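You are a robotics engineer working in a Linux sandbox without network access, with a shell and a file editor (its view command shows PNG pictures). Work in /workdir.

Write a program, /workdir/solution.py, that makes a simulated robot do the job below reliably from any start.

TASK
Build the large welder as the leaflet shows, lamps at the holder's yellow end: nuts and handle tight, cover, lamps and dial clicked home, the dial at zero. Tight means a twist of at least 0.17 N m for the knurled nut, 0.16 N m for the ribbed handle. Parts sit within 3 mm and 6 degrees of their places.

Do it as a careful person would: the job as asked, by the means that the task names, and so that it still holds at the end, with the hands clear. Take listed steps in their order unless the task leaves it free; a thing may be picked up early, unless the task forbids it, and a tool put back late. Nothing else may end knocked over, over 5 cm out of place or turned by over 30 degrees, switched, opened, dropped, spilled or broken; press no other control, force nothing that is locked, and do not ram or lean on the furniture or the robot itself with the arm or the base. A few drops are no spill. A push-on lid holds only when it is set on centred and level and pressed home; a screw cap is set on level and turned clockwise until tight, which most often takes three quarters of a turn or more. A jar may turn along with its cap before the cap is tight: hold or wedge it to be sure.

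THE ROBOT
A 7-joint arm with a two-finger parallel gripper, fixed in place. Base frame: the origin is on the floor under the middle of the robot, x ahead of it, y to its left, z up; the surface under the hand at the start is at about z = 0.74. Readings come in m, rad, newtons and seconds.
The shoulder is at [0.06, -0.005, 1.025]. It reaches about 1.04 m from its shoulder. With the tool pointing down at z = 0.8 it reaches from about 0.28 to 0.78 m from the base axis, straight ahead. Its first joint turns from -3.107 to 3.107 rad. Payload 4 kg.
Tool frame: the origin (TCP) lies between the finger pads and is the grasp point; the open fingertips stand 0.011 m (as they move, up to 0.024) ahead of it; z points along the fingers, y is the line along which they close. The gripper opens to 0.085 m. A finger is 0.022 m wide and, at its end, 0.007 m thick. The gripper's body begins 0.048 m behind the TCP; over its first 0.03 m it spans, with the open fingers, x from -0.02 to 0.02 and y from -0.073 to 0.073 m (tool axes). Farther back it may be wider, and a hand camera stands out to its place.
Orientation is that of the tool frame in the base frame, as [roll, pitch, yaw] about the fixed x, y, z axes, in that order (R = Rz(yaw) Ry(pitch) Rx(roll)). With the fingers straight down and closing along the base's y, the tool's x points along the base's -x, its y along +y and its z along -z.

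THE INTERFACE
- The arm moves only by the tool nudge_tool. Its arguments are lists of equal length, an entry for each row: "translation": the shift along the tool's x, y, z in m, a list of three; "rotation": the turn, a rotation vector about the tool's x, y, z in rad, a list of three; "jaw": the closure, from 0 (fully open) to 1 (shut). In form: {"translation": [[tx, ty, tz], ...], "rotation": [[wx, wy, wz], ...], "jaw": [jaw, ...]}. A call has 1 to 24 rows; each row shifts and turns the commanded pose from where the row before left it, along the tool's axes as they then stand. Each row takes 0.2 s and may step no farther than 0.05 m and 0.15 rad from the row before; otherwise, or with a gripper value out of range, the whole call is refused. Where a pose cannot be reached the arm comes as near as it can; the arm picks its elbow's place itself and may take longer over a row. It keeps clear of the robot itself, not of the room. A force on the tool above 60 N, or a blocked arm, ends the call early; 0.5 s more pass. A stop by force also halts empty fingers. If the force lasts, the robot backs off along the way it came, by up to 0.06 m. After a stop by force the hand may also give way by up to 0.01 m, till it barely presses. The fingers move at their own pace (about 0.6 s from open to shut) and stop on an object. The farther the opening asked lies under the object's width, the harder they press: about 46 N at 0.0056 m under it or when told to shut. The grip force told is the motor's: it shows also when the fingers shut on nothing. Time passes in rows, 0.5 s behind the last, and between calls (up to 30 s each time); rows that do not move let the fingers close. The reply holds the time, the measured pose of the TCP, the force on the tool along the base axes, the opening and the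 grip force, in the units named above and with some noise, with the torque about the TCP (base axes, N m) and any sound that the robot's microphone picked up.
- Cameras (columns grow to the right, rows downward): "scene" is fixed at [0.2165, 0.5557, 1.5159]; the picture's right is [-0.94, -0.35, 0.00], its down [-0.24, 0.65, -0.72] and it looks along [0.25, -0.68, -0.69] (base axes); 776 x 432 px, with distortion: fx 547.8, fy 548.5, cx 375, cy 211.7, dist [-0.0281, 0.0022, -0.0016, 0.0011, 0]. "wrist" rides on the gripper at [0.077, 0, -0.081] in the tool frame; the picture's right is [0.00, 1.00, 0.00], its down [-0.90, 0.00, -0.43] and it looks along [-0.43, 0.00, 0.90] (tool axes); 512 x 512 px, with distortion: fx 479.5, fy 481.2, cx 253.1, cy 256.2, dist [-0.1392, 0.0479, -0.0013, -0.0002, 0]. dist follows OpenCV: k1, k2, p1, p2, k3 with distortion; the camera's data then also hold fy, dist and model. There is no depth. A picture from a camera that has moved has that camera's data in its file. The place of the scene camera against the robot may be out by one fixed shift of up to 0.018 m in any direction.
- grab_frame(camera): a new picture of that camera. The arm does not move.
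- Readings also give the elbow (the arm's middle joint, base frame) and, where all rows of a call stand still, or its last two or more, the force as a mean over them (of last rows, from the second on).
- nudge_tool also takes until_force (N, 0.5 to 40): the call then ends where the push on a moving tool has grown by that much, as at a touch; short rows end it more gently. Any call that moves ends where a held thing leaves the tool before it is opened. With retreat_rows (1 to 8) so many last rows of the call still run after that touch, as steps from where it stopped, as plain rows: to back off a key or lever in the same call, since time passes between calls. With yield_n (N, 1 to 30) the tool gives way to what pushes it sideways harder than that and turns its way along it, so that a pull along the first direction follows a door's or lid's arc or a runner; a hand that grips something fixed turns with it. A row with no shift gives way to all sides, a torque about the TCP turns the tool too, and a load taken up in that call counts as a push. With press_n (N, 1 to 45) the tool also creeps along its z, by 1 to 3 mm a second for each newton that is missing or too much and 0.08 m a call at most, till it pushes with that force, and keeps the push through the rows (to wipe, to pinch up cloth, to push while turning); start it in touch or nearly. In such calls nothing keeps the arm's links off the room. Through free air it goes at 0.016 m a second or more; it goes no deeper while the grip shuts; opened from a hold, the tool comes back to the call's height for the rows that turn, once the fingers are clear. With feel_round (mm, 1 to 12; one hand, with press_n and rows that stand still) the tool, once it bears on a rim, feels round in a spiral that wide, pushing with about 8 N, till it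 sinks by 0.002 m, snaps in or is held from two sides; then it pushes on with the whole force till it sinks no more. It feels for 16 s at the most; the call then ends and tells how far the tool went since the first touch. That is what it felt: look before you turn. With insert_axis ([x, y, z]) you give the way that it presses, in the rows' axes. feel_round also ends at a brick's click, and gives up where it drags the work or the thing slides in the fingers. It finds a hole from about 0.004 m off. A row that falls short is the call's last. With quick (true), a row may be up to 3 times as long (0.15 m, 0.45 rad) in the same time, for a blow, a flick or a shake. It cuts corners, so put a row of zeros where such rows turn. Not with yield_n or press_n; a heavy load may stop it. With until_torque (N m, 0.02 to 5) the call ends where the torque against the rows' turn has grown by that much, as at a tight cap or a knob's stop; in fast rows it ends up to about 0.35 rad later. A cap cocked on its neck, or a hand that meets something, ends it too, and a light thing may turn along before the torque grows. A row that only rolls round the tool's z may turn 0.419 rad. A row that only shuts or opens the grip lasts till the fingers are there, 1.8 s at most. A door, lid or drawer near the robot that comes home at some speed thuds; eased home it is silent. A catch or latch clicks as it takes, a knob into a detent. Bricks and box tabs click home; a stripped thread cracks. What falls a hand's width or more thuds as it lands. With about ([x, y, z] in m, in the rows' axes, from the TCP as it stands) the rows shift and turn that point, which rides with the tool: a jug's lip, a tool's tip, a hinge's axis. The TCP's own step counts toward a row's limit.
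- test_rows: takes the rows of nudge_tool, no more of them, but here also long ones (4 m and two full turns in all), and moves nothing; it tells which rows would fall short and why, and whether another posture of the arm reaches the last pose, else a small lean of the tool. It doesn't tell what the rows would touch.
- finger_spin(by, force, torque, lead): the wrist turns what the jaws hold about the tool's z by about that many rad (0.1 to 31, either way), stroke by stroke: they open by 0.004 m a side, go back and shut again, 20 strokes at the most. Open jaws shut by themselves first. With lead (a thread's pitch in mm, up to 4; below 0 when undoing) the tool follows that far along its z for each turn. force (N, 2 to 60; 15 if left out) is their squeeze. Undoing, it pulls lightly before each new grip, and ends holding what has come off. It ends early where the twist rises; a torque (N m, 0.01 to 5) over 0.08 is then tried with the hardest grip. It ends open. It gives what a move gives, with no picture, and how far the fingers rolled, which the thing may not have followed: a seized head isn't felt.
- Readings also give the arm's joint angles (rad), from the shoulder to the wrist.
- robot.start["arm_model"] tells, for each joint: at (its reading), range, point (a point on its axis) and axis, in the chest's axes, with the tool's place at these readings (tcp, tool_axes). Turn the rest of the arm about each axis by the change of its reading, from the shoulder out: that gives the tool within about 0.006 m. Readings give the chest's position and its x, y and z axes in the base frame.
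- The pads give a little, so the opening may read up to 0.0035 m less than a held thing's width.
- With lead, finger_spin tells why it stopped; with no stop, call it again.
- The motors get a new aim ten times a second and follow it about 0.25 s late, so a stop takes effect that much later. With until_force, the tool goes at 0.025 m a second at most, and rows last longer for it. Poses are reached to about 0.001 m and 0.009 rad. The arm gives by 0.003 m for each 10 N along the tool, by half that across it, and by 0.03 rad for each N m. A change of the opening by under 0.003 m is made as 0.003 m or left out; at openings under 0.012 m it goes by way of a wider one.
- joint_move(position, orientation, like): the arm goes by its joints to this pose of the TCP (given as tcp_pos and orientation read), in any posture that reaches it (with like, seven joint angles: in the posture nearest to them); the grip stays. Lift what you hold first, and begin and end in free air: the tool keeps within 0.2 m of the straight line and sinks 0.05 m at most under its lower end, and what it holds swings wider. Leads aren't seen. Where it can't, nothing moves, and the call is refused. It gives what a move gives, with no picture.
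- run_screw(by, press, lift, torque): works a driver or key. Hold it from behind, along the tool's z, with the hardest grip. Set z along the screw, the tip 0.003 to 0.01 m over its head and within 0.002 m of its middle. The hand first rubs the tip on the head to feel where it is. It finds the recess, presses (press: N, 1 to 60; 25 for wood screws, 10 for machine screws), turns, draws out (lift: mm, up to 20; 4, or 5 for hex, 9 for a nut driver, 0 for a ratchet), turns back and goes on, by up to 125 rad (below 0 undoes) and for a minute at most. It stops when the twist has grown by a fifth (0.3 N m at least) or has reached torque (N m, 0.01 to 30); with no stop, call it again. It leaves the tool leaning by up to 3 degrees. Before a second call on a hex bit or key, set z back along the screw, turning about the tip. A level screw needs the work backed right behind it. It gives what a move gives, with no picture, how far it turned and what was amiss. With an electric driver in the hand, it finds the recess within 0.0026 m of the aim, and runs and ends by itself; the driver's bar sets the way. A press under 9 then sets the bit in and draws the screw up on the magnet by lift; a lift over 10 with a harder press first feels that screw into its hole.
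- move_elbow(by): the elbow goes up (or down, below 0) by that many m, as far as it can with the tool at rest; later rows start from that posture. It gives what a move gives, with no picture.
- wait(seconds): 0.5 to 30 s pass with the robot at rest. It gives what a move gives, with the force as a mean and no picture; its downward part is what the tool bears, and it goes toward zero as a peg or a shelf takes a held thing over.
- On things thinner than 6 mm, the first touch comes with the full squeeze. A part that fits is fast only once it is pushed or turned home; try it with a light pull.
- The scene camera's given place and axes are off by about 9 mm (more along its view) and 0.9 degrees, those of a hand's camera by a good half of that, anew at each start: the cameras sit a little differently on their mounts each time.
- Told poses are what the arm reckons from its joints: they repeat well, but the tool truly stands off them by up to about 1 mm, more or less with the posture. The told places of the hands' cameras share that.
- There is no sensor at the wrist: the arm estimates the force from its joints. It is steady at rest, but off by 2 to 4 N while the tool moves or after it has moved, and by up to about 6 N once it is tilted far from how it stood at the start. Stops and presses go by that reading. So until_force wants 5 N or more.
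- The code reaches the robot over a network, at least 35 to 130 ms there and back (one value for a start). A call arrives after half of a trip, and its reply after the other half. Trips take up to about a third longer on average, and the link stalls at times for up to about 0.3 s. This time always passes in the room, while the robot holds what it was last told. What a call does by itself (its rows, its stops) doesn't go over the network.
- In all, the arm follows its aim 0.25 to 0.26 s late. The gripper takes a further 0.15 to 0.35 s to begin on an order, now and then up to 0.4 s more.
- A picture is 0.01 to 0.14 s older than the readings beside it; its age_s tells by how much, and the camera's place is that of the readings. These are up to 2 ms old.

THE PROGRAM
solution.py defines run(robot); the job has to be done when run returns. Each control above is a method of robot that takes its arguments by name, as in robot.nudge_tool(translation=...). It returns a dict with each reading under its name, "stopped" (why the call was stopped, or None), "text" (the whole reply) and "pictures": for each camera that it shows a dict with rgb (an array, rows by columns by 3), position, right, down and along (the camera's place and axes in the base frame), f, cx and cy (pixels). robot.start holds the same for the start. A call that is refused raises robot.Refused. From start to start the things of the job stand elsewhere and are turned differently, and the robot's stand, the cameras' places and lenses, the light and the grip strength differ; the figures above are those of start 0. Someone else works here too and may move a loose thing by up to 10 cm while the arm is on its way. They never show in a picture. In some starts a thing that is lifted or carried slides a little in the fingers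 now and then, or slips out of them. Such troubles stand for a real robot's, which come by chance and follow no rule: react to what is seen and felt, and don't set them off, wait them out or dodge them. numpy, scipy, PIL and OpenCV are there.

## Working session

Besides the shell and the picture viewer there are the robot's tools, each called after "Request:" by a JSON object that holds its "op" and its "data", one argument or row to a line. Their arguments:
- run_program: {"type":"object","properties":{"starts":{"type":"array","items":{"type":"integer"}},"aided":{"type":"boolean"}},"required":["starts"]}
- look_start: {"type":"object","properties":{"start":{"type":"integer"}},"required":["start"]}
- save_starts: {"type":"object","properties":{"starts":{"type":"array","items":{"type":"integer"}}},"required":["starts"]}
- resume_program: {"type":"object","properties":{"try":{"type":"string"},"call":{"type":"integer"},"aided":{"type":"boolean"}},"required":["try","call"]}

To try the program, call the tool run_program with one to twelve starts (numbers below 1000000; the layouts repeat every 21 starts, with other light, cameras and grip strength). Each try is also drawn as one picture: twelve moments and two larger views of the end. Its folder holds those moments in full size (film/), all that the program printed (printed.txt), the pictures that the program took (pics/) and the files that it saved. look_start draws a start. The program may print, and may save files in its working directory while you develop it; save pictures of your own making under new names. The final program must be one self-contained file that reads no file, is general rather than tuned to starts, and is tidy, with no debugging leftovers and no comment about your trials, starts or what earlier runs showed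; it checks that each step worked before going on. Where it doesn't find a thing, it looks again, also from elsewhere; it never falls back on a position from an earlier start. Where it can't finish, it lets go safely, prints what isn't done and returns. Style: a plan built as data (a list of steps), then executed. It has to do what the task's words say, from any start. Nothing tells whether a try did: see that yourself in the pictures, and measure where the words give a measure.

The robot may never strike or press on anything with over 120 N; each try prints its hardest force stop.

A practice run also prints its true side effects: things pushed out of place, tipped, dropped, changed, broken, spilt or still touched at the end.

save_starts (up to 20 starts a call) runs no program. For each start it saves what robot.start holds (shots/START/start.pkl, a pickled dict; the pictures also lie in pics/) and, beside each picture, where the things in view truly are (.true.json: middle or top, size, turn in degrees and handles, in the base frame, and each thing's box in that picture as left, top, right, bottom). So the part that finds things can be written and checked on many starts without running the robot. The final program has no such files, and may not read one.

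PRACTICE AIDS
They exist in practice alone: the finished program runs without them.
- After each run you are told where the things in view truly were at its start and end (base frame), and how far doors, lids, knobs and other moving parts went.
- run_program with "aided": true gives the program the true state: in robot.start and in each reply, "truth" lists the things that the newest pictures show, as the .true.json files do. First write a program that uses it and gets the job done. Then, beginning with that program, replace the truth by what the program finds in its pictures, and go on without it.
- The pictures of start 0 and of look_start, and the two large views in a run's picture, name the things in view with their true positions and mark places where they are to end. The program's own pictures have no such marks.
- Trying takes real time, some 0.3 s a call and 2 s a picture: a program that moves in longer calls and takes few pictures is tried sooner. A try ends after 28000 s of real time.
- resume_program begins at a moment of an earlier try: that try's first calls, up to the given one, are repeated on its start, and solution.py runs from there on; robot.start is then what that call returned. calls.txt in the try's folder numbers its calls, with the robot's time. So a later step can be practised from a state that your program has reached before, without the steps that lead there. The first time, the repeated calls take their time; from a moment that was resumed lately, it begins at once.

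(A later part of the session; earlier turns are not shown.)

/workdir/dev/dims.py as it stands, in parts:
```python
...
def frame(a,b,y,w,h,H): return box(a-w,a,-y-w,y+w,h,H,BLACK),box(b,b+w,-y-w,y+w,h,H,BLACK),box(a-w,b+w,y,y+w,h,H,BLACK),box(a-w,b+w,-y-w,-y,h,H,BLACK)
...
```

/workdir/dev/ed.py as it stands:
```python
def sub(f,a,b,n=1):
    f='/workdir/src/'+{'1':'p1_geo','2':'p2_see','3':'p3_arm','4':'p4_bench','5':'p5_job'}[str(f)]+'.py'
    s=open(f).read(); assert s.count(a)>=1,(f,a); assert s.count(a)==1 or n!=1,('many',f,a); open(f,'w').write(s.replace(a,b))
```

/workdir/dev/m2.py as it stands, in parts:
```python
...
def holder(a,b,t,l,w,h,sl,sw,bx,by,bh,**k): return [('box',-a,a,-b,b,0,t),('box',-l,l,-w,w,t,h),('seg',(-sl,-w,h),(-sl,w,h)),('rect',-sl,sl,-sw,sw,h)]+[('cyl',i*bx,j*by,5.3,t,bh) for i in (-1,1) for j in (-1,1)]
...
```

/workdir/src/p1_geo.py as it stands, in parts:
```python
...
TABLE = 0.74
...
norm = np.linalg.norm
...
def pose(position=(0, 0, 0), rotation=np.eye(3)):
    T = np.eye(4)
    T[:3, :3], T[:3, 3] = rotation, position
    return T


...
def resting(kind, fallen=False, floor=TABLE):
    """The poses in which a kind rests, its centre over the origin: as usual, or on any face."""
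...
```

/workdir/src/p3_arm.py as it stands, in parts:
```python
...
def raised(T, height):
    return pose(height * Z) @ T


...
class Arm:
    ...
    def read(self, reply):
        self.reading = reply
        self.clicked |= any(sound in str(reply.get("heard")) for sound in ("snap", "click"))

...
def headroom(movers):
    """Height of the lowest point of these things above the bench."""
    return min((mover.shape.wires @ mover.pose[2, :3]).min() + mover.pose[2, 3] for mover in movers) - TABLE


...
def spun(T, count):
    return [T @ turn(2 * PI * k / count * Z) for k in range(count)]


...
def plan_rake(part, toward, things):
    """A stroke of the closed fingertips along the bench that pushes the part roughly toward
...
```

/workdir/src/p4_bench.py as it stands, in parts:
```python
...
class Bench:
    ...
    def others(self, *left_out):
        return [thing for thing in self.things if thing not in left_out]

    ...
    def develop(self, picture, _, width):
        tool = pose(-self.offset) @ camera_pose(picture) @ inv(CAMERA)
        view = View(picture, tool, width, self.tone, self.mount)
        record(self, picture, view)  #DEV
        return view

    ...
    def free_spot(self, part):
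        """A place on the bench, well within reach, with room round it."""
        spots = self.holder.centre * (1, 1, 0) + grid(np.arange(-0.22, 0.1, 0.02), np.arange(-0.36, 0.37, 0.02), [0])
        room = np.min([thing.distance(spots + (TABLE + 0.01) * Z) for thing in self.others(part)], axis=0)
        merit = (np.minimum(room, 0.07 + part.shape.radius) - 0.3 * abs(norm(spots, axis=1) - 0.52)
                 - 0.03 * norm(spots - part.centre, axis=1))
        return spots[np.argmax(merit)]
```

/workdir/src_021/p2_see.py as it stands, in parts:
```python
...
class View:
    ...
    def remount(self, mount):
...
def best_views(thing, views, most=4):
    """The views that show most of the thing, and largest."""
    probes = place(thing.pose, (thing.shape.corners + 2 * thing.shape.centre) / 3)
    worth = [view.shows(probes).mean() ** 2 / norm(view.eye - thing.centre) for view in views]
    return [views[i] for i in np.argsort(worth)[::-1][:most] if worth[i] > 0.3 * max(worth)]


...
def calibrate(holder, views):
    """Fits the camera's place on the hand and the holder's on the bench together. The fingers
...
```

```bash
cd /workdir; cat src/p5_job.py
```

```text
# ---------------------------------------------------------------- the job

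@dataclass
class Step:
    """A part goes to its seat, given in mm in the frame of a thing fitted before it (but centred
    on axis, if that names one), and is guided over the last stroke mm. One that is then clicked
    home, or screwed to a twist in N m, first stands about proud mm above its seat."""
    name: str
    kind: Kind
    base: str
    seat: tuple
    stroke: float
    proud: float = 0.0
    click: bool = False
    twist: float = 0.0
    axis: str = ""


PLAN = [
    Step("plate", PLATE, "holder", (0, 0, 8), 28),
    Step("probe", PROBE, "plate", (0, 0, 38), 32),
    Step("first heater", HEATER, "plate", (-27, 0, 22), 48),
    Step("second heater", HEATER, "plate", (27, 0, 22), 48),
    Step("first ceramic spacer", CERAMIC, "plate", (-STUD, 0, 70), 60),
    Step("second ceramic spacer", CERAMIC, "plate", (STUD, 0, 70), 60),
    Step("heat shield", SHIELD, "plate", (0, 0, 81), 36),
    Step("first short spacer", SPACER, "plate", (-STUD, 0, 96), 34),
    Step("second short spacer", SPACER, "plate", (STUD, 0, 96), 34),
    Step("flange", FLANGE, "plate", (0, 0, 110), 20),
    Step("first nut", NUT, "plate", (-STUD, 0, 118), 12, proud=6, twist=0.17),
    Step("second nut", NUT, "plate", (STUD, 0, 118), 12, proud=6, twist=0.17),
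    Step("thermostat", THERMOSTAT, "flange", (-26.9, 0, 8.5), 4),
    Step("cooler", COOLER, "flange", (17, 0, 8.5), 4),
    Step("cover", COVER, "flange", (0, 0, 8), 38, proud=1.5, click=True),
    Step("dial", DIAL, "cover", (-26.9, 0, 28), 11, proud=1.5, click=True, axis="thermostat"),
    Step("white lamp", WHITE_LAMP, "cover", (-59, -14, 18.9), 9.1, proud=1.5, click=True),
    Step("red lamp", RED_LAMP, "cover", (-59, 14, 18.9), 9.1, proud=1.5, click=True),
    Step("handle", HANDLE, "cover", (24, 0, 28), 12, proud=6, twist=0.16),
]
BASES = {name for step in PLAN for name in (step.base, step.axis)}
LATE_AND_SMALL = NUT, THERMOSTAT, COOLER, DIAL, WHITE_LAMP, RED_LAMP
TWIST_MARGIN = 1.45


class Hand:
    """Takes things, carries them and puts them down."""

    def __init__(self, arm, bench):
        self.arm, self.bench, self.cleared = arm, bench, []
        self.grip, self.skew = None, np.eye(4)

    def plan(self, part, source, goals, stroke=0.03, most_lean=60):
        """A way to carry the part from source to one of the goals; None if there is none or something lies on it."""
        others, lifted = self.bench.others(part), Thing(part.kind, raised(source, 0.008))
        if any(other.loose and gap(lifted, other, 0.001) < -0.003 for other in others):
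            return None
        return plan_carry(Thing(part.kind, source), goals, others, self.arm.aim, stroke, most_lean)

    def grasp(self, part, tool, grip):
        """Checks once more that the part is there, and grips it."""
        arm, bench = self.arm, self.bench
        arm.opening = grip.opening
        bench.go(backed(tool, 0.045))
        view, others = bench.snap(), bench.around(part)
        seen = rate(fit(part, [view], None, others), [view], others)
        log("  last %.2f e%.2f" % (seen.score / part.score, edge_score(seen, [view], others)), off(seen.pose, part.pose), "lean %.0f" % lean_of(tool))  #DEV
        there = seen.score > 0.6 * part.score or edge_score(seen, [view], others) > 0.5
        if not there or apart(seen.pose, part.pose)[0] > 0.004:
            raise Trouble(f"the {part.kind.name} has moved")
        tool = between(part.pose, seen.pose, 0.6) @ inv(part.pose) @ tool
        arm.move(backed(tool, 0.025), 0.01)
        if not any(arm.move(tool, 0.004, rest=1, until_force=9) for _ in range(2)):
            arm.move(backed(tool, 0.045))
            raise Trouble(f"something is in the way of the {part.kind.name}")
        self.grip = grip
        arm.set_jaws(0)
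        log("  gripped %.1f/%.1f %.0fN" % (arm.width * 1000, grip.width * 1000, arm.reading["gripper_force"]), off(arm.tool, tool))  #DEV
        if grip.rough and arm.width > 0.006:
            grip.width = arm.width
        if not -0.004 < arm.width - grip.width < 0.003:
            self.let_go()
            raise Trouble(f"the {part.kind.name} isn't gripped as planned")
        bench.things.remove(part)
        bench.load = Thing(part.kind, pose((inv(arm.tool) @ tool)[:3, 3] * (1, 0, 1)) @ inv(grip.tool))
        self.learn_load(bench.snap())

    def lift(self):
        above = raised(self.arm.aim, 0.03)
        if not self.arm.move(above, 0.006):
            self.expect_load()
            if not self.arm.move(above, 0.006):
                raise Trouble(f"the {self.bench.load.kind.name} doesn't come up")

    def in_hand(self, view):
        """The held part as it should look, and the fingers that hide some of it."""
        load = self.bench.load
        return Thing(load.kind, view.tool @ self.skew @ load.pose), [Thing(jaws(round(view.width, 3), BULK), view.tool)]

    def learn_load(self, view):
        """Measures the part just gripped. One picture tells its distance poorly, so by how
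        much it seems nearer or farther than it is, is kept apart as skew."""
        load, tool, self.skew = self.bench.load, view.tool, np.eye(4)
        held, fingers = self.in_hand(view)
        ways = np.zeros((3, 6))
        ways[0, :3], ways[1, :3] = 0.0003 * tool[:3, 0], 0.0001 * tool[:3, 1]
        ways[2, 3:] = 0.1 * held.pose[:3, 2] * (load.kind is DIAL)
        placed = fit(held, [view], ways, fingers)
        seen = fit(placed, [view], 0.015 * np.r_[placed.centre - view.eye, 0, 0, 0][None], fingers)
        load.pose, load.score = inv(tool) @ placed.pose, edge_score(seen, [view], fingers)
        self.skew = inv(tool) @ seen.pose @ inv(load.pose)
        log("  hand", off(load.pose, inv(tool) @ held.pose), "skew", self.skew[:3, 3] * 1000, "e %.2f" % load.score)  #DEV

    def study_load(self, view):
        """Measures how far the part has slid between the fingers; that is mostly up or down."""
        load, tool = self.bench.load, view.tool
        held, fingers = self.in_hand(view)
        ways = np.zeros((4, 6))
        ways[0, :3], ways[1, :3], ways[2, :3], ways[3, 3:] = tool[:3, 0], tool[:3, 1], Z, tool[:3, 1]
        seen = fit(held, [view], ways[:3] * [[0.00008], [0.0001], [0.0008]], fingers)
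        score = edge_score(seen, [view], fingers)
        log("  hand", off(inv(tool) @ seen.pose, inv(tool) @ held.pose).split("|")[0], "e %.2f" % score)  #DEV
        if not self.grip.rough and (score < 0.85 * load.score or norm(seen.centre - held.centre) > 0.0012):
            guesses = [Thing(load.kind, twisted(held.pose, np.array([x, 0, z, pitch]) @ ways, tool[:3, 3]))
                       for x, z, pitch in grid((0, -0.003, 0.003), (0, -0.004), (0, -0.12, 0.12))]
            options = [fit(guess, [view], ways * [[0.001], [0.0001], [0.003], [0.08]], fingers) for guess in guesses]
            best = max(options, key=lambda option: edge_score(option, [view], fingers) - 8 * norm(option.centre - held.centre))
            log("  SLID?", off(inv(tool) @ best.pose, inv(tool) @ held.pose), "e %.2f was %.2f" % (edge_score(best, [view], fingers), load.score))  #DEV
            if edge_score(best, [view], fingers) > score + 0.04:
                seen, score = best, edge_score(best, [view], fingers)
        load.pose, load.score = inv(tool @ self.skew) @ seen.pose, score

    def aim_for(self, goal):
        """The tool's pose that brings the held part to the goal."""
        load = self.bench.load
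        if load.kind.same == 0:
            goal = goal @ turn(heading((inv(goal) @ self.arm.aim @ load.pose)[:, 0]) * Z)
        return goal @ inv(load.pose)

    def lower(self, target, beyond):
        """Goes down to beyond the target or till something bears; gives the height left."""
        arm, short = self.arm, np.inf
        for _ in range(3):
            before = short
            through = arm.move(raised(target, -beyond), 0.002, rest=1, until_force=8)
            self.expect_load()
            short = arm.tool[2, 3] - target[2, 3]
            if through or short < 0.0015 or short > before - 0.001:
                break
        log("  down %.1f" % (short * 1000), off(arm.tool, target), arm.force)  #DEV
        return short

    def holds(self):
        return self.arm.width > self.grip.width - 0.005 and "left the tool" not in self.arm.stopped

    def expect_load(self):
        if not self.holds():
            raise Trouble(f"the {self.bench.load.kind.name} slipped out of the fingers")

    def let_go(self):
        """Opens the fingers and draws them back; a held part stays where it is."""
        arm, bench = self.arm, self.bench
        if bench.load:
            bench.unload(arm.tool @ bench.load.pose, SURE_SCORE)
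        arm.set_jaws(self.grip.opening)
        arm.move(backed(arm.aim, 0.045), 0.008, rest=1)
        arm.come_to_rest()
        return bench.latest

    def set_down(self, goal):
        bench = self.bench
        bench.go(raised(goal, 0.02) @ inv(bench.load.pose))
        self.study_load(bench.snap())
        target = self.aim_for(goal)
        self.arm.move(raised(target, 0.007), 0.005)
        self.lower(target, 0.0015)
        bench.ground(self.let_go())

    def stage(self, part, will_do):
        """Moves a part to a free place, in a pose that will do or in one that leads there."""
        kind, spot, floor = part.kind, pose(self.bench.free_spot(part)), self.bench.holder.pose[2, 3] - 0.0006
        rests = [T @ rest for rest in resting(kind, part.fallen, floor) if rest[2, 2] > -0.5 for T in spun(spot, 12)]
        rests = [rest for rest in rests if not part.lies_at(rest)]
        for _ in range(3):
            suits = [bool(will_do(rest)) for rest in rests]
            goals = [T for rest in itertools.compress(rests, suits) for T in spun(rest, 1 if kind.same else 2)]
            rests = [rest for rest, good in zip(rests, suits) if not good]
            if not goals:
                break
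            plan = self.plan(part, part.pose, goals)
            if plan:
                self.shift(part, *plan)
                return True
            will_do = partial(self.plan, part, goals=goals)
        return False

    def stage_roughly(self, part):
        """Moves a part to a free place as it lies, closing on it from whatever side has room."""
        body = lump(part)
        goals = spun(pose(self.bench.free_spot(part) + TABLE * Z), 12)
        plan = body.kind.hold[2] < 75 and plan_carry(body, goals, self.bench.others(part), self.arm.aim)
        if plan:
            tool, grip, goal = plan
            rough = Grip(inv(part.pose) @ tool, grip.width, grip.opening, True)
            self.shift(part, tool, rough, goal @ grip.tool @ inv(rough.tool))
        return bool(plan)

    def rake(self, part):
        """Pushes a part on the bench a little way toward a free place."""
        arm, bench = self.arm, self.bench
        plan = headroom([part]) < 0.004 and plan_rake(part, bench.free_spot(part), bench.others(part))
        if plan:
            start, shift = plan
            log("  RAKE", desc(part), shift * 1000, "lean %.0f" % lean_of(start))  #DEV
            arm.opening = 0
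            bench.go(raised(start, 0.06))
            if arm.move(start, 0.005, rest=1, until_force=8):
                arm.move(pose(shift) @ start, 0.005, rest=2, until_force=15)
                part.pose = pose((arm.aim - start)[:3, 3] * (0.9, 0.9, 0)) @ part.pose
            arm.move(pose(0.06 * Z - 0.1 * shift) @ arm.aim, 0.01, rest=2)
            arm.come_to_rest()
        return bool(plan)

    def shift(self, part, tool, grip, goal):
        log("  STAGE", desc(Thing(part.kind, goal)), "ROUGH" * grip.rough)  #DEV
        self.grasp(part, tool, grip)
        self.lift()
        self.set_down(goal)

    def free_up(self, part, will_do):
        """Does something about a part that can't be fitted from where it is."""
        bench = self.bench
        if self.stage(part, will_do):
            return
        for other in sorted(beside(part, bench.things, 0.04), key=lambda other: gap(part, other, 0.05)):
            movable = other.loose and other not in self.cleared
            if movable and bench.locate(other, heading(other.centre - SHOULDER)) and self.stage(other, np.any):
                self.cleared.append(bench.latest)
                return
        if not self.stage_roughly(part) and not self.rake(part):
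            raise Trouble(f"the {part.kind.name} can't be gripped where it is")

    def put_aside(self):
        """Sets the held part down at a free place, turning it as little as may be."""
        load = self.bench.load
        held = Thing(load.kind, self.arm.aim @ load.pose)
        spot = pose(self.bench.free_spot(held))
        rests = [T @ S for rest in resting(load.kind, True) for S in spun(rest, 1 if load.kind.same else 24) for T in spun(spot, 12)]
        for rest in sorted(rests, key=lambda rest: apart(rest, held.pose)[1] + 2 * Thing(load.kind, rest).fallen):
            tool = rest @ inv(load.pose)
            if joints_for(tool) is not None and headroom(hand_at(tool, self.grip.width)) > 0:
                return self.set_down(rest)
        raise Trouble(f"the {load.kind.name} can't be set down")

    def recover(self, seat):
        """Gets back to an empty hand, clear of the work, and looks for a part that has slipped out of it."""
        arm, bench = self.arm, self.bench
        lost = bench.load and not self.holds() and Thing(bench.load.kind, arm.tool @ bench.load.pose)
        if lost:
            below = pose(lost.centre * (1, 1, 0)) @ resting(lost.kind)[0]
            bench.unload(seat if norm((lost.pose - seat)[:2, 3]) < 0.006 else below, 0)
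            arm.opening = self.grip.opening
        arm.move(within_reach(raised(arm.aim, np.clip(TABLE + 0.32 - arm.aim[2, 3], 0, 0.06))), 0.008, rest=2)
        arm.come_to_rest()
        if lost:
            arm.call("wait", seconds=2)
            bench.locate(bench.latest, heading(lost.centre - SHOULDER))
        elif bench.load:
            self.put_aside()


class Job:
    """Carries out the steps of the plan."""

    def __init__(self, robot):
        self.arm = Arm(robot)
        self.bench = Bench(self.arm)
        self.hand = Hand(self.arm, self.bench)
        self.fitted = {}

    def prepare(self):
        self.arm.unwind()
        self.bench.survey()
        self.fitted["holder"] = self.bench.holder
        self.persist(self.make_room, self.bench.holder.pose)

    def make_room(self):
        """Moves a part away from the holder's side, where the growing work would bar the hand
        from it; True when there is none left to move."""
        bench, self.arm.opening = self.bench, 0.07
        for part in bench.others():
            if part.kind in LATE_AND_SMALL and gap(part, bench.holder, 0.05) < 0.033:
                if bench.locate(part, heading(part.centre - SHOULDER)) and self.hand.stage(part, np.any):
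                    return False
        return True

    def seat(self, step):
        seat = self.fitted[step.base].pose @ pose(np.array(step.seat) * MM)
        if step.axis:
            seat[:2, 3] = self.fitted[step.axis].pose[:2, 3]
        return seat

    def askew(self, step, at):
        """By what angle a part at this pose is turned from the right way round."""
        return wrap(heading((inv(self.seat(step)) @ at)[:, 0]) * step.kind.same) / max(1, step.kind.same)

    def sits(self, step, part, height, angle=0.09):
        """Whether the part is on its seat, no more than height above it and no more than angle askew."""
        error = inv(self.seat(step)) @ part.pose
        return (norm(error[:2, 3]) < 0.0028 and abs(error[2, 3]) < height and error[2, 2] > 0.99
                and abs(self.askew(step, part.pose)) < angle)

    def plan(self, step, part, source):
        """A way to fit the part straight from source, or None. One that has fallen is stood up first."""
        if Thing(part.kind, source).fallen:
            return None
        goals = spun(raised(self.seat(step), step.proud * MM * bool(step.twist)), step.kind.same or 24)
        return self.hand.plan(part, source, goals, step.stroke * MM + 0.01, 0 if step.twist else 60)

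    def insert(self, step, goal):
        """Lines the held part up over its seat and lowers it in; gives the height that is left."""
        arm, bench, hand = self.arm, self.bench, self.hand
        base, stroke = self.fitted[step.base], step.stroke * MM
        seat = inv(base.pose) @ raised(goal, (self.seat(step) - goal)[2, 3])
        enough = (step.proud + min(3, (step.stroke - step.proud) / 2)) * MM
        for _ in range(3):
            bench.go(raised(base.pose @ seat, stroke + 0.015) @ inv(bench.load.pose))
            for height in (0.007, 0.003):
                view, others = bench.snap(), bench.around(base)
                hand.study_load(view)
                fits = [fit(base, [view], share * slide(base), others, blurs)
                        for share, blurs in ((0.01, (1.5, 1, 0.8)), (0.05, (5, 4, 3, 2, 1.5, 1, 0.8)))]
                seen = fits[int(edge_score(fits[1], [view], others) > edge_score(fits[0], [view], others) + 0.03)]
                log("  base", off(seen.pose @ seat, base.pose @ seat), "wide" * (seen is fits[1]), "arm", off(view.tool, arm.aim))  #DEV
                target = hand.aim_for(seen.pose @ seat)
                arm.move(raised(target, stroke + height), 0.004, rest=2)
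                arm.come_to_rest()
            short = hand.lower(target, 0.002)
            if short > min(enough, stroke - 0.0035):
                bench.snap()  #DEV
                arm.push(10, feel_round=2)
                short = arm.tool[2, 3] - target[2, 3]
                log("  FELT", off(arm.tool, target), arm.force, arm.stopped[:50])  #DEV
            bench.snap()  #DEV
            hand.expect_load()
            if short < enough or arm.clicked:
                return short
            arm.move(raised(arm.aim, stroke + 0.01 - short), 0.004, rest=2)
            arm.come_to_rest()
        raise Trouble(f"the {step.name} doesn't go in")

    def screw(self, step):
        """Spins the held part down its thread; True once it bears the twist."""
        arm = self.arm
        for _ in range(4):
            arm.call("finger_spin", by=20, lead=0.15, torque=TWIST_MARGIN * step.twist, force=20)
            log("  spin", arm.reading["fingers rolled"], arm.stopped, arm.tool[2, 3], arm.reading["wrist_torque"])  #DEV
            if "torque asked" in arm.stopped:
                log("   ", arm.reading["text"][:400].replace("\n", " | "))  #DEV
                return True
        return False

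    def set_pointer(self, step, part):
        """Grips the dial where it sits and turns it to zero."""
        arm, plan = self.arm, self.plan(step, part, part.pose)
        if plan is None:
            return part
        self.hand.grasp(part, *plan[:2])
        held = arm.aim @ self.bench.load.pose
        log("  TURN", self.askew(step, held))  #DEV
        arm.move(twisted(arm.aim, np.r_[0, 0, 0, -self.askew(step, held) * Z], held[:3, 3]), 0.003, rest=2, until_torque=0.4)
        log("  turned", arm.stopped, arm.reading["wrist_torque"], self.askew(step, arm.tool @ self.bench.load.pose))  #DEV
        return self.hand.let_go()

    def click(self, step, part):
        """Presses the part with the closed fingertips, harder and harder; True once it has clicked."""
        arm, bench = self.arm, self.bench
        seat = self.seat(step)
        top = place(seat, (0, 0, 0.028 if part.kind is COVER else part.shape.corners[-1, 2]))
        tool = pose(top) @ turn(heading(seat[:3, 1]) * Z) @ FLIP @ pose(-tip_ahead(0) * Z)
        arm.opening = 0
        bench.go(raised(tool, 0.014))
        arm.move(raised(tool, -0.001), 0.002, until_force=7)
        log("  touch %.1f" % ((arm.tool - tool)[2, 3] * 1000))  #DEV
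        for force in (15, 25, 35, 45):
            done = arm.clicked
            arm.push(force, rows=5)
            log("  press %d %.1f" % (force, (arm.tool - tool)[2, 3] * 1000), arm.force, arm.stopped)  #DEV
            if done:
                break
        if not arm.clicked:
            arm.move(raised(arm.aim, -0.003), 0.001)
        arm.move(raised(tool, 0.03), 0.008, rest=2)
        arm.come_to_rest()
        return arm.clicked

    def inspect(self, step, part):
        """Measures the work anew, from the bottom up, and the part on it; True if that is in its place."""
        bench, done = self.bench, [step for step in PLAN if step.name in self.fitted]
        self.arm.opening, part.pose = 0.07, self.seat(step)
        middle = bench.holder.centre * (1, 1, 0) + part.centre * Z
        views = bench.look(middle, heading(bench.holder.pose[:3, 1]), 0.19 + 0.5 * part.shape.corners[-1, 2])
        seats = [inv(self.fitted[earlier.base].pose) @ self.fitted[earlier.name].pose for earlier in done]
        for earlier, seat in zip(done, seats):
            thing = self.fitted[earlier.name]
            thing.pose = self.fitted[earlier.base].pose @ seat
            if earlier.name in BASES:
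                seen = fit(thing, views, 0.05 * slide(thing), bench.around(thing), blurs=(4, 3, 2, 1.5, 1, 0.8, 0.8))
                log("  rebase", earlier.name, off(seen.pose, thing.pose))  #DEV
                thing.pose = seen.pose
        part.pose, others = self.seat(step), bench.around(part)
        seen = settle(part, views, others, rise=0.004)
        log("  check", np.array([100 * seen.score, 100 * edge_score(seen, views, others)]), rel(seen.pose, self.seat(step)))  #DEV
        in_place = edge_score(seen, views, others) > 0.45 and self.sits(step, seen, 0.0027)
        part.pose = fit(part, views, None, others).pose if in_place else seen.pose
        return in_place

    def attempt(self, step):
        """One go at a step; False where it only got the part into a better place."""
        arm, bench, hand = self.arm, self.bench, self.hand
        if abs(arm.joints[2]) > 0.6:
            bench.go(within_reach(raised(arm.aim, max(0, 1.08 - arm.aim[2, 3]))))
            arm.swing(arm.aim)
        arm.opening = 0.07
        part = bench.choose(step.kind)
        plan = self.plan(step, part, part.pose)
        if not bench.locate(part, heading(plan[0][:3, 0] if plan else part.centre - SHOULDER)):
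            raise Trouble(f"the {part.kind.name} isn't to be found")
        seated, slid, firm = arm.clicked or self.sits(step, part, step.proud * MM + 0.002), False, True
        if step.twist or not seated:
            plan = self.plan(step, part, part.pose)
            if plan is None:
                hand.free_up(part, partial(self.plan, step, part))
                return False
            hand.grasp(part, *plan[:2])
            if not seated:
                hand.lift()
                slid = self.insert(step, plan[2]) < 0.7 * step.proud * MM and part.kind is NUT
            firm = not step.twist or not slid and self.screw(step)
            part = hand.let_go()
        elif part.kind is DIAL and abs(self.askew(step, part.pose)) > 0.04:
            part = self.set_pointer(step, part)
        if step.click:
            firm = self.click(step, part)
        if not self.inspect(step, part):
            raise Trouble(f"the {step.name} isn't in its place")
        if not firm:
            if part.kind is NUT and (slid or seated):
                part.turn_over()  # A nut that goes down without taking the thread is upside down.
            raise Trouble(f"the {step.name} isn't fast")
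        part.loose, self.fitted[step.name] = False, part
        return True

    def carry_out(self, step):
        self.arm.clicked, self.hand.cleared = False, []
        self.persist(partial(self.attempt, step), self.seat(step))

    def persist(self, attempt, seat):
        """Repeats an attempt till it tells that it is done, getting over troubles on the way."""
        troubles = []
        for _ in range(18):
            try:
                if troubles:
                    self.hand.recover(seat)
                if attempt():
                    return
            except Trouble as trouble:
                log("  TROUBLE", trouble)  #DEV
                troubles.append(str(trouble))
                if troubles.count(troubles[-1]) > 3:
                    break
        raise Trouble(troubles[-1] if troubles else "no way to grip the part was found")

    def withdraw(self):
        """Sets down what is still in the hand and takes the hand up, clear of the work."""
        if self.bench.load and self.hand.holds():
            self.hand.put_aside()
        self.bench.load = None
        self.bench.go(tool_for([heading(self.arm.aim[:3, 3] - SHOULDER), 0.1, 0, 1.5, 0, PI - 1.6, 0]))


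def run(robot):
    job, left = Job(robot), list(PLAN)
    left = _todo or left  #DEV
    try:
        job.prepare()
        while left:
            mark(job, left)  #DEV
            job.carry_out(left[0])
            left.pop(0)
        mark(job, left)  #DEV
    except (Trouble, robot.Refused) as trouble:
        print(f"Stopped: {trouble}. Not done: {', '.join(step.name for step in left)}.")
    try:
        job.withdraw()
    except (Trouble, robot.Refused) as trouble:
        print(f"The hand stays where it is: {trouble}.")
```

```bash
cd /workdir; cat dev/harness.py; cat dev/sim.py; cat dev/t58.py; cat build.py
```

```text
# ---- development harness
import pickle, time, os, traceback, json
cv2.setNumThreads(1)
np.set_printoptions(precision=1, suppress=True, linewidth=200)
_log = open('log.txt', 'w'); _rec = []; _t = [0.0, 0]; _pics = {}
def log(*a):
    print('%4d %4.0f' % (_t[1], _t[0]), *a, file=_log, flush=True)
def _dump(things): return [(t.kind.name, t.pose.copy(), t.score, t.loose) for t in things]
def record(bench, picture, view):
    _rec.append(dict(n=picture['n'], tool=view.tool, width=view.width, tone=bench.tone, mount=bench.mount, things=_dump(bench.things),
                     load=_dump([bench.load]) if bench.load else None))
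def mark(job, left):
    b = job.bench
    log('==', left[0].name if left else 'end', 'cpu %.0f' % time.process_time(), np.round(job.arm.reading['joint angles'], 2).tolist())
    pickle.dump(dict(things=_dump(b.things), fitted={k: b.things.index(v) for k, v in job.fitted.items()}, mount=b.mount, offset=b.offset, tone=b.tone,
                     left=len(left), aim=job.arm.aim, opening=job.arm.opening, call=_t[1]), open('state_%d.pkl' % _t[1], 'wb'))
    pickle.dump(_rec, open('rec.pkl', 'wb'))
class _Robot:
    def __init__(self, robot): self._r = robot; self.start = robot.start; self.Refused = robot.Refused
    def __getattr__(self, name):
        def f(**k):
            _t[1] += 1
            r = getattr(self._r, name)(**k)
            _t[0] = r.get('t', _t[0])
            if 'wrist' in r.get('pictures', {}): _pics[len(_pics)] = 1; r['pictures']['wrist']['n'] = (len(_pics), _t[1])
            print(_t[1], name, np.round(r.get('joint angles', []), 2).tolist(), file=_jl, flush=True)
            if r.get('truth'): _truth.append((_t[1], r['truth']))
            for k in r:
                if k not in _usual and k != 'taken' and not k.startswith(('stopped in', 'the tool went', 'fingers rolled', 'strokes')): log('  EXTRA', k, str(r[k])[:150])
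            return r
        return f
_truth = []; _jl = open('joints.txt', 'w'); _todo = None
_usual = ('stopped,text,t,tcp_pos,orientation,wrist_force,wrist_torque,gripper_width,gripper_force,joint angles,elbow,pictures,truth,mean force,chest position,chest axes,' "joints allow a turn about the tool's z of").split(',')
_run = run
def run(robot):
    global PLAN
    if os.path.exists('/workdir/dev/resume.txt'):
        s = pickle.load(open(open('/workdir/dev/resume.txt').read().strip(), 'rb'))
        _t[1] = s['call']; todo = PLAN[len(PLAN) - s['left']:][:s.get('steps', 99)]; globals()['_todo'] = todo
        def prepare(job):
            b = job.bench; K = {k.name: k for k in sum(GROUPS, (HOLDER, STAND))}
            b.things = [Thing(K[n], T, sc, lo) for n, T, sc, lo in s['things']]; b.holder = b.things[0]
            job.fitted = {k: b.things[i] for k, i in s['fitted'].items()}
            b.mount, b.offset, b.tone = s['mount'], s['offset'], s['tone']; job.arm.aim, job.arm.opening = s['aim'], s['opening']
        Job.prepare = prepare
        if s.get('clicked'):
            _c = Job.carry_out
            def carry_out(job, step):
                Job.carry_out = _c; job.arm.clicked = True; job.persist(partial(job.attempt, step), job.seat(step))
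            Job.carry_out = carry_out
    if os.path.exists('/workdir/dev/survey_only'): PLAN = []
    try:
        _run(_Robot(robot))
    except Exception:
        log(traceback.format_exc()); print(traceback.format_exc()[-600:])
    log('END cpu %.0f' % time.process_time())
    pickle.dump(_rec, open('rec.pkl', 'wb')); pickle.dump(_truth, open('truth.pkl', 'wb'))
# planning-only run of the whole job on known layouts: python3 sim.py [-v] starts
import off as O
from off import *
V='-v' in sys.argv
def layout(i):
    th=[Thing(KIND[n],T,.7) for n,T,s in pickle.load(open(f'found{i}.pkl','rb'))]
    for t in th:
        t.loose=bool(t.kind.hold)
        if t.loose and .004<headroom([t]) and floats(t,[o for o in th if o is not t]): t.pose=raised(t.pose,-headroom([t]))
    return th
class Rob:
    Refused=KeyError
    def __init__(s): s.T=tool_for([0,.1,0,1.6,0,1.4,0]); s.w=.085; s.rows=0; s.q=joints_for(s.T); s.start=s.reply()
    def reply(s,**k): return dict(tcp_pos=s.T[:3,3],orientation=Rotation.from_matrix(s.T[:3,:3]).as_euler('xyz'),gripper_width=s.w,gripper_force=40,wrist_force=[0,0,0],wrist_torque=0,stopped=None,text='',**{'joint angles':s.q,'fingers rolled':0})|k
    def nudge_tool(s,translation,rotation,jaw,**k):
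        for t,r in zip(translation,rotation):
            assert norm(t)<=.05 and norm(r)<=.15
            s.T=s.T@pose(t)@turn(r); s.rows+=1
            q=joints_for(s.T,-.02,s.q); s.q=s.q if q is None else q
            if joints_for(s.T,-.02) is None and not getattr(s,'bad',0)==s.rows-1: out.append('UNREACH')
            if joints_for(s.T,-.02) is None: s.bad=s.rows
        s.w=OPEN*(1-jaw[-1]); h=s.job.hand
        if jaw[-1]==1 and h.grip and not s.pressing: s.w=h.grip.width
        return s.reply(heard='snap' if k.get('press_n',0)>12 else None)
    def wait(s,**k): return s.reply()
    def finger_spin(s,**k): return s.reply(stopped='torque asked')
class VW:
    def __init__(s,a): s.tool=a.tool; s.width=a.width; s.pose=s.tool@CAMERA; s.eye=s.pose[:3,3]
O.fit=lambda t,*a,**k: Thing(t.kind,t.pose)
def _rate(t,*a): t.score=.7; return t
O.rate=_rate; O.settle=lambda t,*a,**k:Thing(t.kind,t.pose,.7); O.edge_score=lambda *a:.7
Bench.snap=lambda s:VW(s.arm); Bench.refresh=lambda s,v,p,r:setattr(p,'score',.7); Bench.take_stock=lambda s,v:[setattr(t,'score',.7) for t in s.things]; Bench.photograph=lambda s:(0,0,0); Bench.develop=lambda *a:0
_click=Job.click
def click(s,*a):
    s.arm.robot.pressing=True; r=_click(s,*a); s.arm.robot.pressing=False; return r
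Job.click=click
_ins=Job.insert
def insert(s,step,goal):
    _ins(s,step,goal); s.tried=getattr(s,'tried',set()); first=step.name not in s.tried; s.tried.add(step.name)
    return 0 if first and FLIPS else .006
Job.insert=insert; FLIPS='-f' in sys.argv
out=[]; cur=['']
def lg(*a):
    s=' '.join(map(str,a)).strip()
    if s.startswith('TROUBLE'): m=cur[0]+':!'+s[8:]; m in out or out.append(m)
    elif s.startswith('STAGE'): out.append(cur[0]+':stage'+'R'*('ROUGH' in s)+('('+s[6:10]+')' if s[6:10] not in cur[0] else ''))
    elif s.startswith('RAKE'): out.append(cur[0]+':rake')
    elif V and s.startswith('last') and not s.endswith(' 0'): out.append(cur[0]+':'+s.split()[-1])
O.log=lg
def simulate(th,steps=PLAN):
    r=Rob(); r.pressing=False; job=r.job=Job(r); job.bench.things=th; job.bench.holder=th[0]; job.fitted['holder']=th[0]
    cur[0]='room'; job.persist(job.make_room,np.eye(4))
    for st in steps:
        cur[0]=st.name.replace('second ','2').replace('first ','1')[:7]
        try: job.carry_out(st)
        except Trouble as e:
            p=[t for t in job.bench.things if t.kind is st.kind and t.loose]; out.append('FAIL '+(desc(p[0])[:-7] if p else ''))
            if not p: break
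            p[0].pose=job.seat(st); p[0].loose=False; job.fitted[st.name]=p[0]
    try: job.withdraw()
    except Trouble as e: out.append('WITHDRAW '+str(e))
    return job
if __name__=='__main__':
    for i in [int(a) for a in sys.argv[1:] if a[0]!='-']:
        out.clear(); t0=time.time(); job=simulate(layout(i)); print(i,'%.0fs'%(time.time()-t0),job.arm.robot.rows,'; '.join(out),flush=True)
# Monte Carlo: the step's part has fallen somewhere; planning only
from sim import *
import sim,copy
rng=np.random.default_rng(int(sys.argv[1])); T0=time.time(); limit=float(sys.argv[2])
def world(i,k):
    th=layout(i); r=Rob(); r.pressing=False; job=r.job=Job(r); job.bench.things=th; job.bench.holder=th[0]; job.fitted['holder']=th[0]
    for st in PLAN[:k]:
        p=[t for t in th if t.kind is st.kind and t.loose][0]; p.pose=job.seat(st); p.loose=False; job.fitted[st.name]=p
    return job
while time.time()-T0<limit:
    i=int(rng.integers(20)); k=int(rng.integers(1,19)); st=PLAN[k]
    try: job=world(i,k); p=[t for t in job.bench.things if t.kind is st.kind and t.loose][0]
    except IndexError: continue
    for _ in range(50):
        s=rng.uniform(); c=(p.centre*(1-s)+job.seat(st)[:3,3]*s+rng.normal(0,.07,3))*(1,1,0)
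        R=resting(st.kind,True,job.bench.holder.pose[2,3]); cand=Thing(st.kind,pose(c)@turn(rng.uniform(0,7)*Z)@R[rng.integers(len(R))],.7)
        if clearance([cand],job.bench.others(p),.01)>0.0005: break
    p.pose=cand.pose; d0=desc(p)[:-7]; out.clear(); cur[0]=''; t0=time.time(); job.bench.latest=p
    try: job.carry_out(st); res='ok'
    except Trouble as e: res='FAIL'
    print(res,i,k,d0,'r%.0f'%(100*norm((cand.centre-SHOULDER)[:2])),'gap%.0f'%(1000*gap(cand,job.bench.holder,.099)),'%.0fs'%(time.time()-t0),' '.join(o[1:].split('(')[0] for o in out),flush=True)
import sys,glob
src=''.join(open(f).read() for f in sorted(glob.glob('/workdir/src/p*.py')))
if 'final' in sys.argv:
    src=''.join(l for l in src.splitlines(True) if '#DEV' not in l)
else:
    src+='\n\n'+open('/workdir/dev/draw.py').read()+open('/workdir/dev/harness.py').read()
compile(src,'solution.py','exec')
open('/workdir/solution.py','w').write(src); print(len(src.splitlines()),'lines')
```

```bash
cd /workdir/dev; cat ed.py off.py; cat > /tmp/e.py <<'EOF'
from ed import sub
sub(3,'''    """The robot's controls, in terms of poses in the base frame. Rows are relative to the pose
    last commanded, so that is kept track of as aim."""

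    def __init__(self, robot):
        self.robot, self.reading = robot, robot.start
''','''    """The robot's controls, in terms of poses in the base frame, which is shifted by lift so as
    to have the bench at TABLE. Rows are relative to the pose last commanded, which is kept as aim."""

    def __init__(self, robot):
        self.robot, self.reading, self.lift = robot, robot.start, np.zeros(3)
''')
sub(3,'''        return pose(self.reading["tcp_pos"], Rotation.from_euler("xyz", self.reading["orientation"]).as_matrix())
''','''        attitude = Rotation.from_euler("xyz", self.reading["orientation"]).as_matrix()
        return pose(self.reading["tcp_pos"] + self.lift, attitude)
''')
sub(3,'position=goal[:3, 3].tolist(), like','position=(goal[:3, 3] - self.lift).tolist(), like')
sub(4,'''        self.mount, self.holder = calibrate(holder, best_views(holder, views, 9))
        for view in views:
            view.remount(self.mount)
''','''        self.mount, self.holder = calibrate(holder, best_views(holder, views, 9))
        lift = (TABLE - self.holder.pose[2, 3]) * Z
        self.arm.lift, self.offset = self.arm.lift + lift, self.offset - lift
        self.arm.aim, self.holder.pose = pose(lift) @ self.arm.aim, pose(lift) @ self.holder.pose
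        views = [self.develop(*shot) for shot in shots]
''')
sub(4,'self.offset * 1000)  #DEV','self.offset * 1000, "lift", lift[2] * 1000)  #DEV')
sub(4,'[origin[2] - self.holder.pose[2, 3]])','[origin[2] - TABLE])')
sub(5,'''        kind, spot, floor = part.kind, pose(self.bench.free_spot(part)), self.bench.holder.pose[2, 3] - 0.0006
        rests = [T @ rest for rest in resting(kind, part.fallen, floor) if rest[2, 2] > -0.5 for T in spun(spot, 12)]
''','''        kind, spot = part.kind, pose(self.bench.free_spot(part))
        rests = [T @ rest for rest in resting(kind, part.fallen) if rest[2, 2] > -0.5 for T in spun(spot, 12)]
''')
sub(5,'suits = [bool(will_do(rest)) for rest in rests]','suits = [bool(will_do(raised(rest, -0.0004))) for rest in rests]')
sub(5,'''        plan = headroom([part]) < 0.004 and plan_rake(part, bench.free_spot(part), bench.others(part))
''','''        spot = bench.free_spot(part)
        plan = headroom([part]) < 0.004 and norm((spot - part.centre)[:2]) > 0.07 and plan_rake(part, spot, bench.others(part))
''')
EOF
python3 /tmp/e.py 2>&1 || PYTHONPATH=. python3 /tmp/e.py
python3 - <<'EOF'
import re
s=open('harness.py').read()
s=s.replace("left=len(left), aim=","lift=job.arm.lift, left=len(left), aim=").replace("job.arm.aim, job.arm.opening = s['aim'], s['opening']","job.arm.aim, job.arm.opening, job.arm.lift = s['aim'], s['opening'], s.get('lift', np.zeros(3))")
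open('harness.py','w').write(s)
s=open('sim.py').read()
s=s.replace("    for t in th:\n        t.loose=bool(t.kind.hold)\n","    dz=TABLE-th[0].pose[2,3]\n    for t in th:\n        t.pose=raised(t.pose,dz)\n    for t in th:\n        t.loose=bool(t.kind.hold)\n")
open('sim.py','w').write(s)
EOF
grep -n "lift" ../src/p3_arm.py | head -20
```

```text
def sub(f,a,b,n=1):
    f='/workdir/src/'+{'1':'p1_geo','2':'p2_see','3':'p3_arm','4':'p4_bench','5':'p5_job'}[str(f)]+'.py'
    s=open(f).read(); assert s.count(a)>=1,(f,a); assert s.count(a)==1 or n!=1,('many',f,a); open(f,'w').write(s.replace(a,b))
import sys,pickle,time,os
def log(*a): print(*a)
def record(*a): pass
def mark(*a): pass
for f in ('p1_geo','p2_see','p3_arm','p4_bench','p5_job'):
    if os.path.exists(f'/workdir/src/{f}.py'): exec(compile(open(f'/workdir/src/{f}.py').read(),f'/workdir/src/{f}.py','exec'))
import data
from data import truth,STARTS
cv2.setNumThreads(1)
np.set_printoptions(precision=2,suppress=True,linewidth=170)
COL=np.array([(120,150,170),(200,60,20),(0,200,255),(0,200,0),(0,0,255),(0,0,0),(255,255,255),(200,150,200),(20,70,130)],np.uint8)
KINDS=(HOLDER,)+sum(GROUPS,())
KIND={k.name:k for k in KINDS+(STAND,)}
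def load(i,mount=np.eye(4),names=('survey','calib')):
    L=data.log(i); b=bench_tone(L[12]['cam']['rgb'])
    d=np.mean([(camera_pose(l['cam'])@inv(CAMERA)-l['T'])[:3,3] for l in L[10:]],0)
    return [View(l['cam'],pose(-d)@camera_pose(l['cam'])@inv(CAMERA),min(l['w'],.085),b,mount) for l in L if l['name'] in names],b
exec(open('/workdir/dev/draw.py').read())
def sheet(ims,n=4,name='a.png'):
    while len(ims)%n: ims=ims+[ims[0]*0]
    cv2.imwrite('/workdir/view/'+name,np.vstack([np.hstack(ims[i:i+n]) for i in range(0,len(ims),n)]))
import glob,json
class Run:
    def __init__(s,name):
        s.d='/workdir/runs/'+name; s.rec=pickle.load(open(s.d+'/rec.pkl','rb'))
        s.files=[f for f in sorted(glob.glob(s.d+'/pics/*_wrist.png'),key=lambda f:int(os.path.basename(f).split('_')[0])) if '/000_' not in f]
        s.at={r['n'][1]:i for i,r in enumerate(s.rec)}
    def view(s,call,mount=None):
        r=s.rec[s.at[call]]; f=s.files[r['n'][0]-1]; p=json.load(open(f[:-3]+'json')); p['rgb']=cv2.imread(f)[:,:,::-1].copy()
        return View(p,r['tool'],r['width'],r['tone'],(r['mount'] if r['things'] else s.rec[-1]['mount']) if mount is None else mount)
    def things(s,call,k=0):
        r=s.rec[min(s.at[call]+k,len(s.rec)-1)]; T=[Thing(KIND[n],P,sc,lo) for n,P,sc,lo in r['things']]
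        if r['load']: n,P,_,_=r['load'][0]; T.append(Thing(KIND[n],s.rec[s.at[call]]['tool']@P))
        return T
    def calls(s,a=0,b=9999): return [c for c in s.at if a<=c<=b]
Traceback (most recent call last):
  File "/tmp/e.py", line 1, in <module>
    from ed import sub
ModuleNotFoundError: No module named 'ed'
25:    lift = np.arctan2(norm(wrist[:2]), wrist[2]) - np.arctan2(FORE * np.sin(elbow), UPPER + FORE * bend)
26:    M = turn(-(lift + elbow) * Y) @ turn(-base * Z) @ tool
28:    ways = np.array([[base, lift, 0, elbow, roll, pitch, spin],
29:                     [base, lift, 0, elbow, wrap(roll + PI), -pitch, wrap(spin + PI)]])
72:    """The robot's controls, in terms of poses in the base frame, which is shifted by lift so as
76:        self.robot, self.reading, self.lift = robot, robot.start, np.zeros(3)
83:        return pose(self.reading["tcp_pos"] + self.lift, attitude)
165:            self.call("joint_move", position=(goal[:3, 3] - self.lift).tolist(), like=joints_for(goal, 0).tolist(),
319:    def room(tool, grip, lift):
325:                                  *[(raised(tool, d), grip.width) for d in (lift / 2, lift)]]:
```

```bash
cd /workdir/dev; export OMP_NUM_THREADS=1 OPENBLAS_NUM_THREADS=1; PYTHONPATH=. python3 - <<'EOF'
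from ed import sub
sub(4,"self.arm.lift, self.offset = self.arm.lift + lift, self.offset - lift","self.arm.lift, self.offset = lift, self.offset - lift")
EOF
(timeout 560 python3 t58.py 1 420 > o1.txt 2>&1 &) ; timeout 560 python3 t58.py 2 420 > o2.txt 2>&1; sleep 15; cat o1.txt o2.txt | cut -c1-200
```

```text
ok 9 10 knurled nut (412.3 -221.9 750.9) yaw 111.1 lean 90.0 r42 gap99 7s stage stage
ok 3 6 heat shield (533.0 -28.0 747.4) yaw 163.0 lean 180.0 r47 gap22 6s stage stage
ok 13 16 white lamp (475.7 -47.7 752.0) yaw -101.0 lean 0.0 r42 gap33 11s 
ok 14 8 short spacer (497.5 99.9 748.7) yaw 26.5 lean 90.0 r45 gap99 8s stage stage
ok 17 3 cartridge heater (675.0 32.2 773.1) yaw 158.9 lean 0.0 r62 gap99 3s 
ok 10 1 temperature probe (465.9 127.4 765.1) yaw 51.6 lean 0.0 r43 gap99 1s 
ok 2 7 short spacer (634.7 186.3 748.7) yaw 81.5 lean 90.0 r60 gap99 8s stage stage
ok 8 6 heat shield (406.6 -174.7 747.4) yaw -49.3 lean 0.0 r39 gap46 0s 
ok 15 13 cooler (709.4 -149.3 747.1) yaw 134.9 lean 180.0 r67 gap99 28s stage stage
ok 5 17 red lamp (653.2 -153.5 752.0) yaw -61.6 lean 180.0 r61 gap62 75s stage stage
ok 12 16 white lamp (543.5 -173.2 752.0) yaw 29.2 lean 180.0 r51 gap15 23s stage
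ok 10 6 heat shield (462.4 -56.4 809.9) yaw -54.9 lean 90.0 r41 gap29 2s stage
ok 0 3 cartridge heater (356.1 -9.8 748.2) yaw -134.6 lean 90.0 r30 gap99 44s stage stage
ok 2 7 short spacer (522.8 74.5 746.9) yaw -118.6 lean 0.0 r47 gap99 0s 
ok 5 7 short spacer (559.3 -68.3 748.7) yaw -49.6 lean 90.0 r50 gap13 10s stage stage
ok 1 10 knurled nut (507.9 -411.8 750.9) yaw -131.2 lean 90.0 r61 gap63 2s stage
ok 3 1 temperature probe (390.2 -88.3 765.1) yaw -69.2 lean 180.0 r34 gap99 21s stage stage stage
ok 8 3 cartridge heater (504.9 -193.0 773.1) yaw 0.9 lean 180.0 r48 gap3 35s stage stage
ok 19 5 ceramic spacer (441.0 139.2 751.7) yaw -116.7 lean 0.0 r41 gap99 1s 
ok 9 1 temperature probe (578.8 9.5 746.0) yaw 8.0 lean 90.0 r52 gap46 4s stage
ok 1 4 ceramic spacer (525.5 -47.4 751.7) yaw 8.6 lean 0.0 r47 gap86 1s 
ok 11 15 dial (559.6 -543.6 748.1) yaw -44.5 lean 180.0 r74 gap99 27s stage stage
ok 2 3 cartridge heater (429.8 -99.3 748.2) yaw -110.4 lean 90.0 r38 gap99 22s stage
ok 19 3 cartridge heater (640.2 270.0 773.1) yaw -112.8 lean 0.0 r64 gap99 4s 
ok 0 12 thermostat (482.2 -143.6 759.0) yaw 19.8 lean 0.0 r45 gap67 2s 
ok 6 18 handle (606.0 -494.9 786.5) yaw 43.6 lean 180.0 r74 gap99 4s stage stage
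ok 16 9 mounting flange (442.4 -371.3 815.0) yaw 22.4 lean 90.0 r53 gap75 3s stage
ok 7 18 handle (592.5 -370.8 756.8) yaw -99.8 lean 90.0 r65 gap1 1s stage
ok 3 11 knurled nut (393.2 -469.2 746.0) yaw 34.6 lean 0.0 r58 gap99 0s 
ok 0 6 heat shield (575.4 60.7 809.9) yaw 32.1 lean 90.0 r52 gap29 1s stage
ok 9 5 ceramic spacer (484.6 -104.2 751.7) yaw -29.3 lean 0.0 r44 gap73 3s 
ok 14 16 white lamp (460.9 -27.0 752.0) yaw 78.9 lean 0.0 r40 gap49 2s 
ok 19 5 ceramic spacer (462.5 63.1 749.0) yaw 49.1 lean 90.0 r41 gap99 9s stage
ok 4 18 handle (680.9 -461.8 786.5) yaw -34.2 lean 0.0 r77 gap99 1s stage
ok 19 8 short spacer (691.5 195.8 746.9) yaw 40.3 lean 0.0 r66 gap99 1s 
ok 3 9 mounting flange (639.1 -412.3 815.0) yaw -113.8 lean 90.0 r71 gap99 9s stage stage
ok 7 1 temperature probe (386.7 -114.3 765.1) yaw 168.1 lean 180.0 r35 gap99 9s stage stage
ok 0 7 short spacer (506.6 2.9 746.9) yaw -11.1 lean 0.0 r45 gap51 1s 
ok 2 4 ceramic spacer (671.9 -89.8 749.0) yaw -129.9 lean 90.0 r62 gap24 25s stage stage
ok 2 8 short spacer (678.9 -57.2 748.7) yaw 88.6 lean 90.0 r62 gap36 7s stage stage
ok 16 5 ceramic spacer (408.8 -369.6 749.0) yaw -67.8 lean 90.0 r51 gap99 4s stage
ok 3 16 white lamp (561.9 -43.1 752.0) yaw 173.5 lean 0.0 r50 gap41 1s 
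FAIL 13 13 cooler (458.3 -143.7 747.1) yaw 157.1 lean 0.0 r42 gap30 11s !there is no clear way for the hand NREACH
ok 3 6 heat shield (532.2 -42.0 809.9) yaw 10.7 lean 90.0 r47 gap25 1s stage
ok 4 9 mounting flange (376.4 -388.1 815.0) yaw -5.3 lean 90.0 r50 gap99 1s stage
ok 13 9 mounting flange (489.5 -471.7 815.0) yaw 39.9 lean 90.0 r64 gap99 2s stage
ok 9 10 knurled nut (657.3 -411.1 750.9) yaw 5.1 lean 90.0 r73 gap99 7s stage stage
ok 0 6 heat shield (516.7 129.0 809.9) yaw 178.8 lean 90.0 r47 gap99 1s stage
ok 6 5 ceramic spacer (495.9 -88.7 751.7) yaw 59.3 lean 0.0 r44 gap12 7s 
ok 19 4 ceramic spacer (643.4 -62.3 751.7) yaw 4.8 lean 0.0 r59 gap1 6s 
ok 19 6 heat shield (442.4 -33.9 747.4) yaw 74.1 lean 0.0 r38 gap84 0s 
FAIL 1 9 mounting flange (548.3 -449.4 768.9) yaw 21.1 lean 90.0 r66 gap41 138s stage rake rake rake rake rake rake rake rake rake !the mounting flange can't be gripped where it is
ok 19 15 dial (819.0 -411.4 752.8) yaw 179.1 lean 90.0 r86 gap99 2s stage
ok 11 15 dial (702.9 -459.6 748.1) yaw 1.3 lean 0.0 r79 gap99 1s 
ok 18 15 dial (645.8 -398.4 752.8) yaw 47.2 lean 90.0 r71 gap99 3s stage
ok 2 18 handle (720.2 -199.8 756.8) yaw -80.3 lean 90.0 r69 gap63 1s stage
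ok 1 14 cover (604.9 -488.0 759.6) yaw -75.0 lean 0.0 r73 gap75 0s 
ok 14 7 short spacer (462.3 130.5 748.7) yaw -98.9 lean 90.0 r42 gap99 9s stage stage
ok 1 18 handle (682.4 -672.2 786.5) yaw 6.5 lean 0.0 r92 gap99 1s stage
ok 14 8 short spacer (605.1 206.1 748.7) yaw 26.2 lean 90.0 r58 gap99 8s stage stage
ok 15 1 temperature probe (659.1 -61.7 765.1) yaw -73.3 lean 0.0 r60 gap73 1s 
ok 4 11 knurled nut (546.1 -418.2 746.0) yaw -164.5 lean 0.0 r64 gap69 0s 
ok 3 17 red lamp (717.3 -91.3 752.0) yaw -2.0 lean 0.0 r66 gap99 4s 
ok 19 3 cartridge heater (618.2 278.0 773.1) yaw 26.4 lean 0.0 r62 gap99 3s 
ok 16 18 handle (545.3 -727.9 786.5) yaw 26.2 lean 0.0 r87 gap99 1s stage
ok 3 6 heat shield (431.8 -0.7 809.9) yaw -162.4 lean 90.0 r37 gap99 6s stage stage
ok 3 5 ceramic spacer (603.5 -184.2 749.0) yaw 141.7 lean 90.0 r57 gap4 10s stage stage
ok 12 3 cartridge heater (526.9 -64.1 748.2) yaw 111.2 lean 90.0 r47 gap54 34s stage stage
ok 8 6 heat shield (425.5 -238.1 809.9) yaw 72.8 lean 90.0 r44 gap66 1s stage
ok 19 14 cover (513.7 -324.1 768.9) yaw 145.9 lean 90.0 r56 gap72 4s stage stage
ok 13 9 mounting flange (420.8 -570.8 815.0) yaw 139.9 lean 90.0 r68 gap99 1s stage
ok 9 16 white lamp (701.2 -67.4 747.8) yaw 88.9 lean 90.0 r64 gap59 13s stage
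ok 17 1 temperature probe (694.7 -140.4 765.1) yaw -75.5 lean 0.0 r65 gap57 1s 
ok 3 7 short spacer (404.4 -192.4 746.9) yaw 42.5 lean 0.0 r39 gap99 0s 
ok 9 18 handle (787.6 -528.6 786.5) yaw 152.2 lean 0.0 r90 gap99 1s stage
ok 4 8 short spacer (401.4 -275.9 746.9) yaw -166.6 lean 0.0 r44 gap99 0s 
ok 13 10 knurled nut (456.9 -181.7 750.9) yaw 22.3 lean 90.0 r44 gap50 7s stage stage
ok 2 9 mounting flange (533.0 -168.6 815.0) yaw 36.9 lean 90.0 r50 gap13 2s stage
ok 3 14 cover (730.9 -339.1 768.9) yaw 21.1 lean 90.0 r75 gap99 6s stage stage
ok 10 1 temperature probe (595.0 109.2 765.1) yaw -33.5 lean 180.0 r55 gap99 12s stage NREACH NREACH stage
ok 18 12 thermostat (547.0 -86.1 751.4) yaw -6.7 lean 90.0 r49 gap3 39s stage stage
ok 18 17 red lamp (689.7 164.0 752.0) yaw -37.0 lean 0.0 r65 gap99 2s 
ok 16 18 handle (676.5 -704.3 756.8) yaw 94.8 lean 90.0 r94 gap99 1s stage
ok 9 4 ceramic spacer (718.4 -110.5 749.0) yaw -13.5 lean 90.0 r67 gap71 23s stage stage
ok 4 11 knurled nut (546.2 -390.8 750.9) yaw -111.4 lean 90.0 r62 gap44 2s stage
ok 18 13 cooler (562.5 -287.0 763.8) yaw 109.3 lean 90.0 r58 gap38 43s stage stage
```

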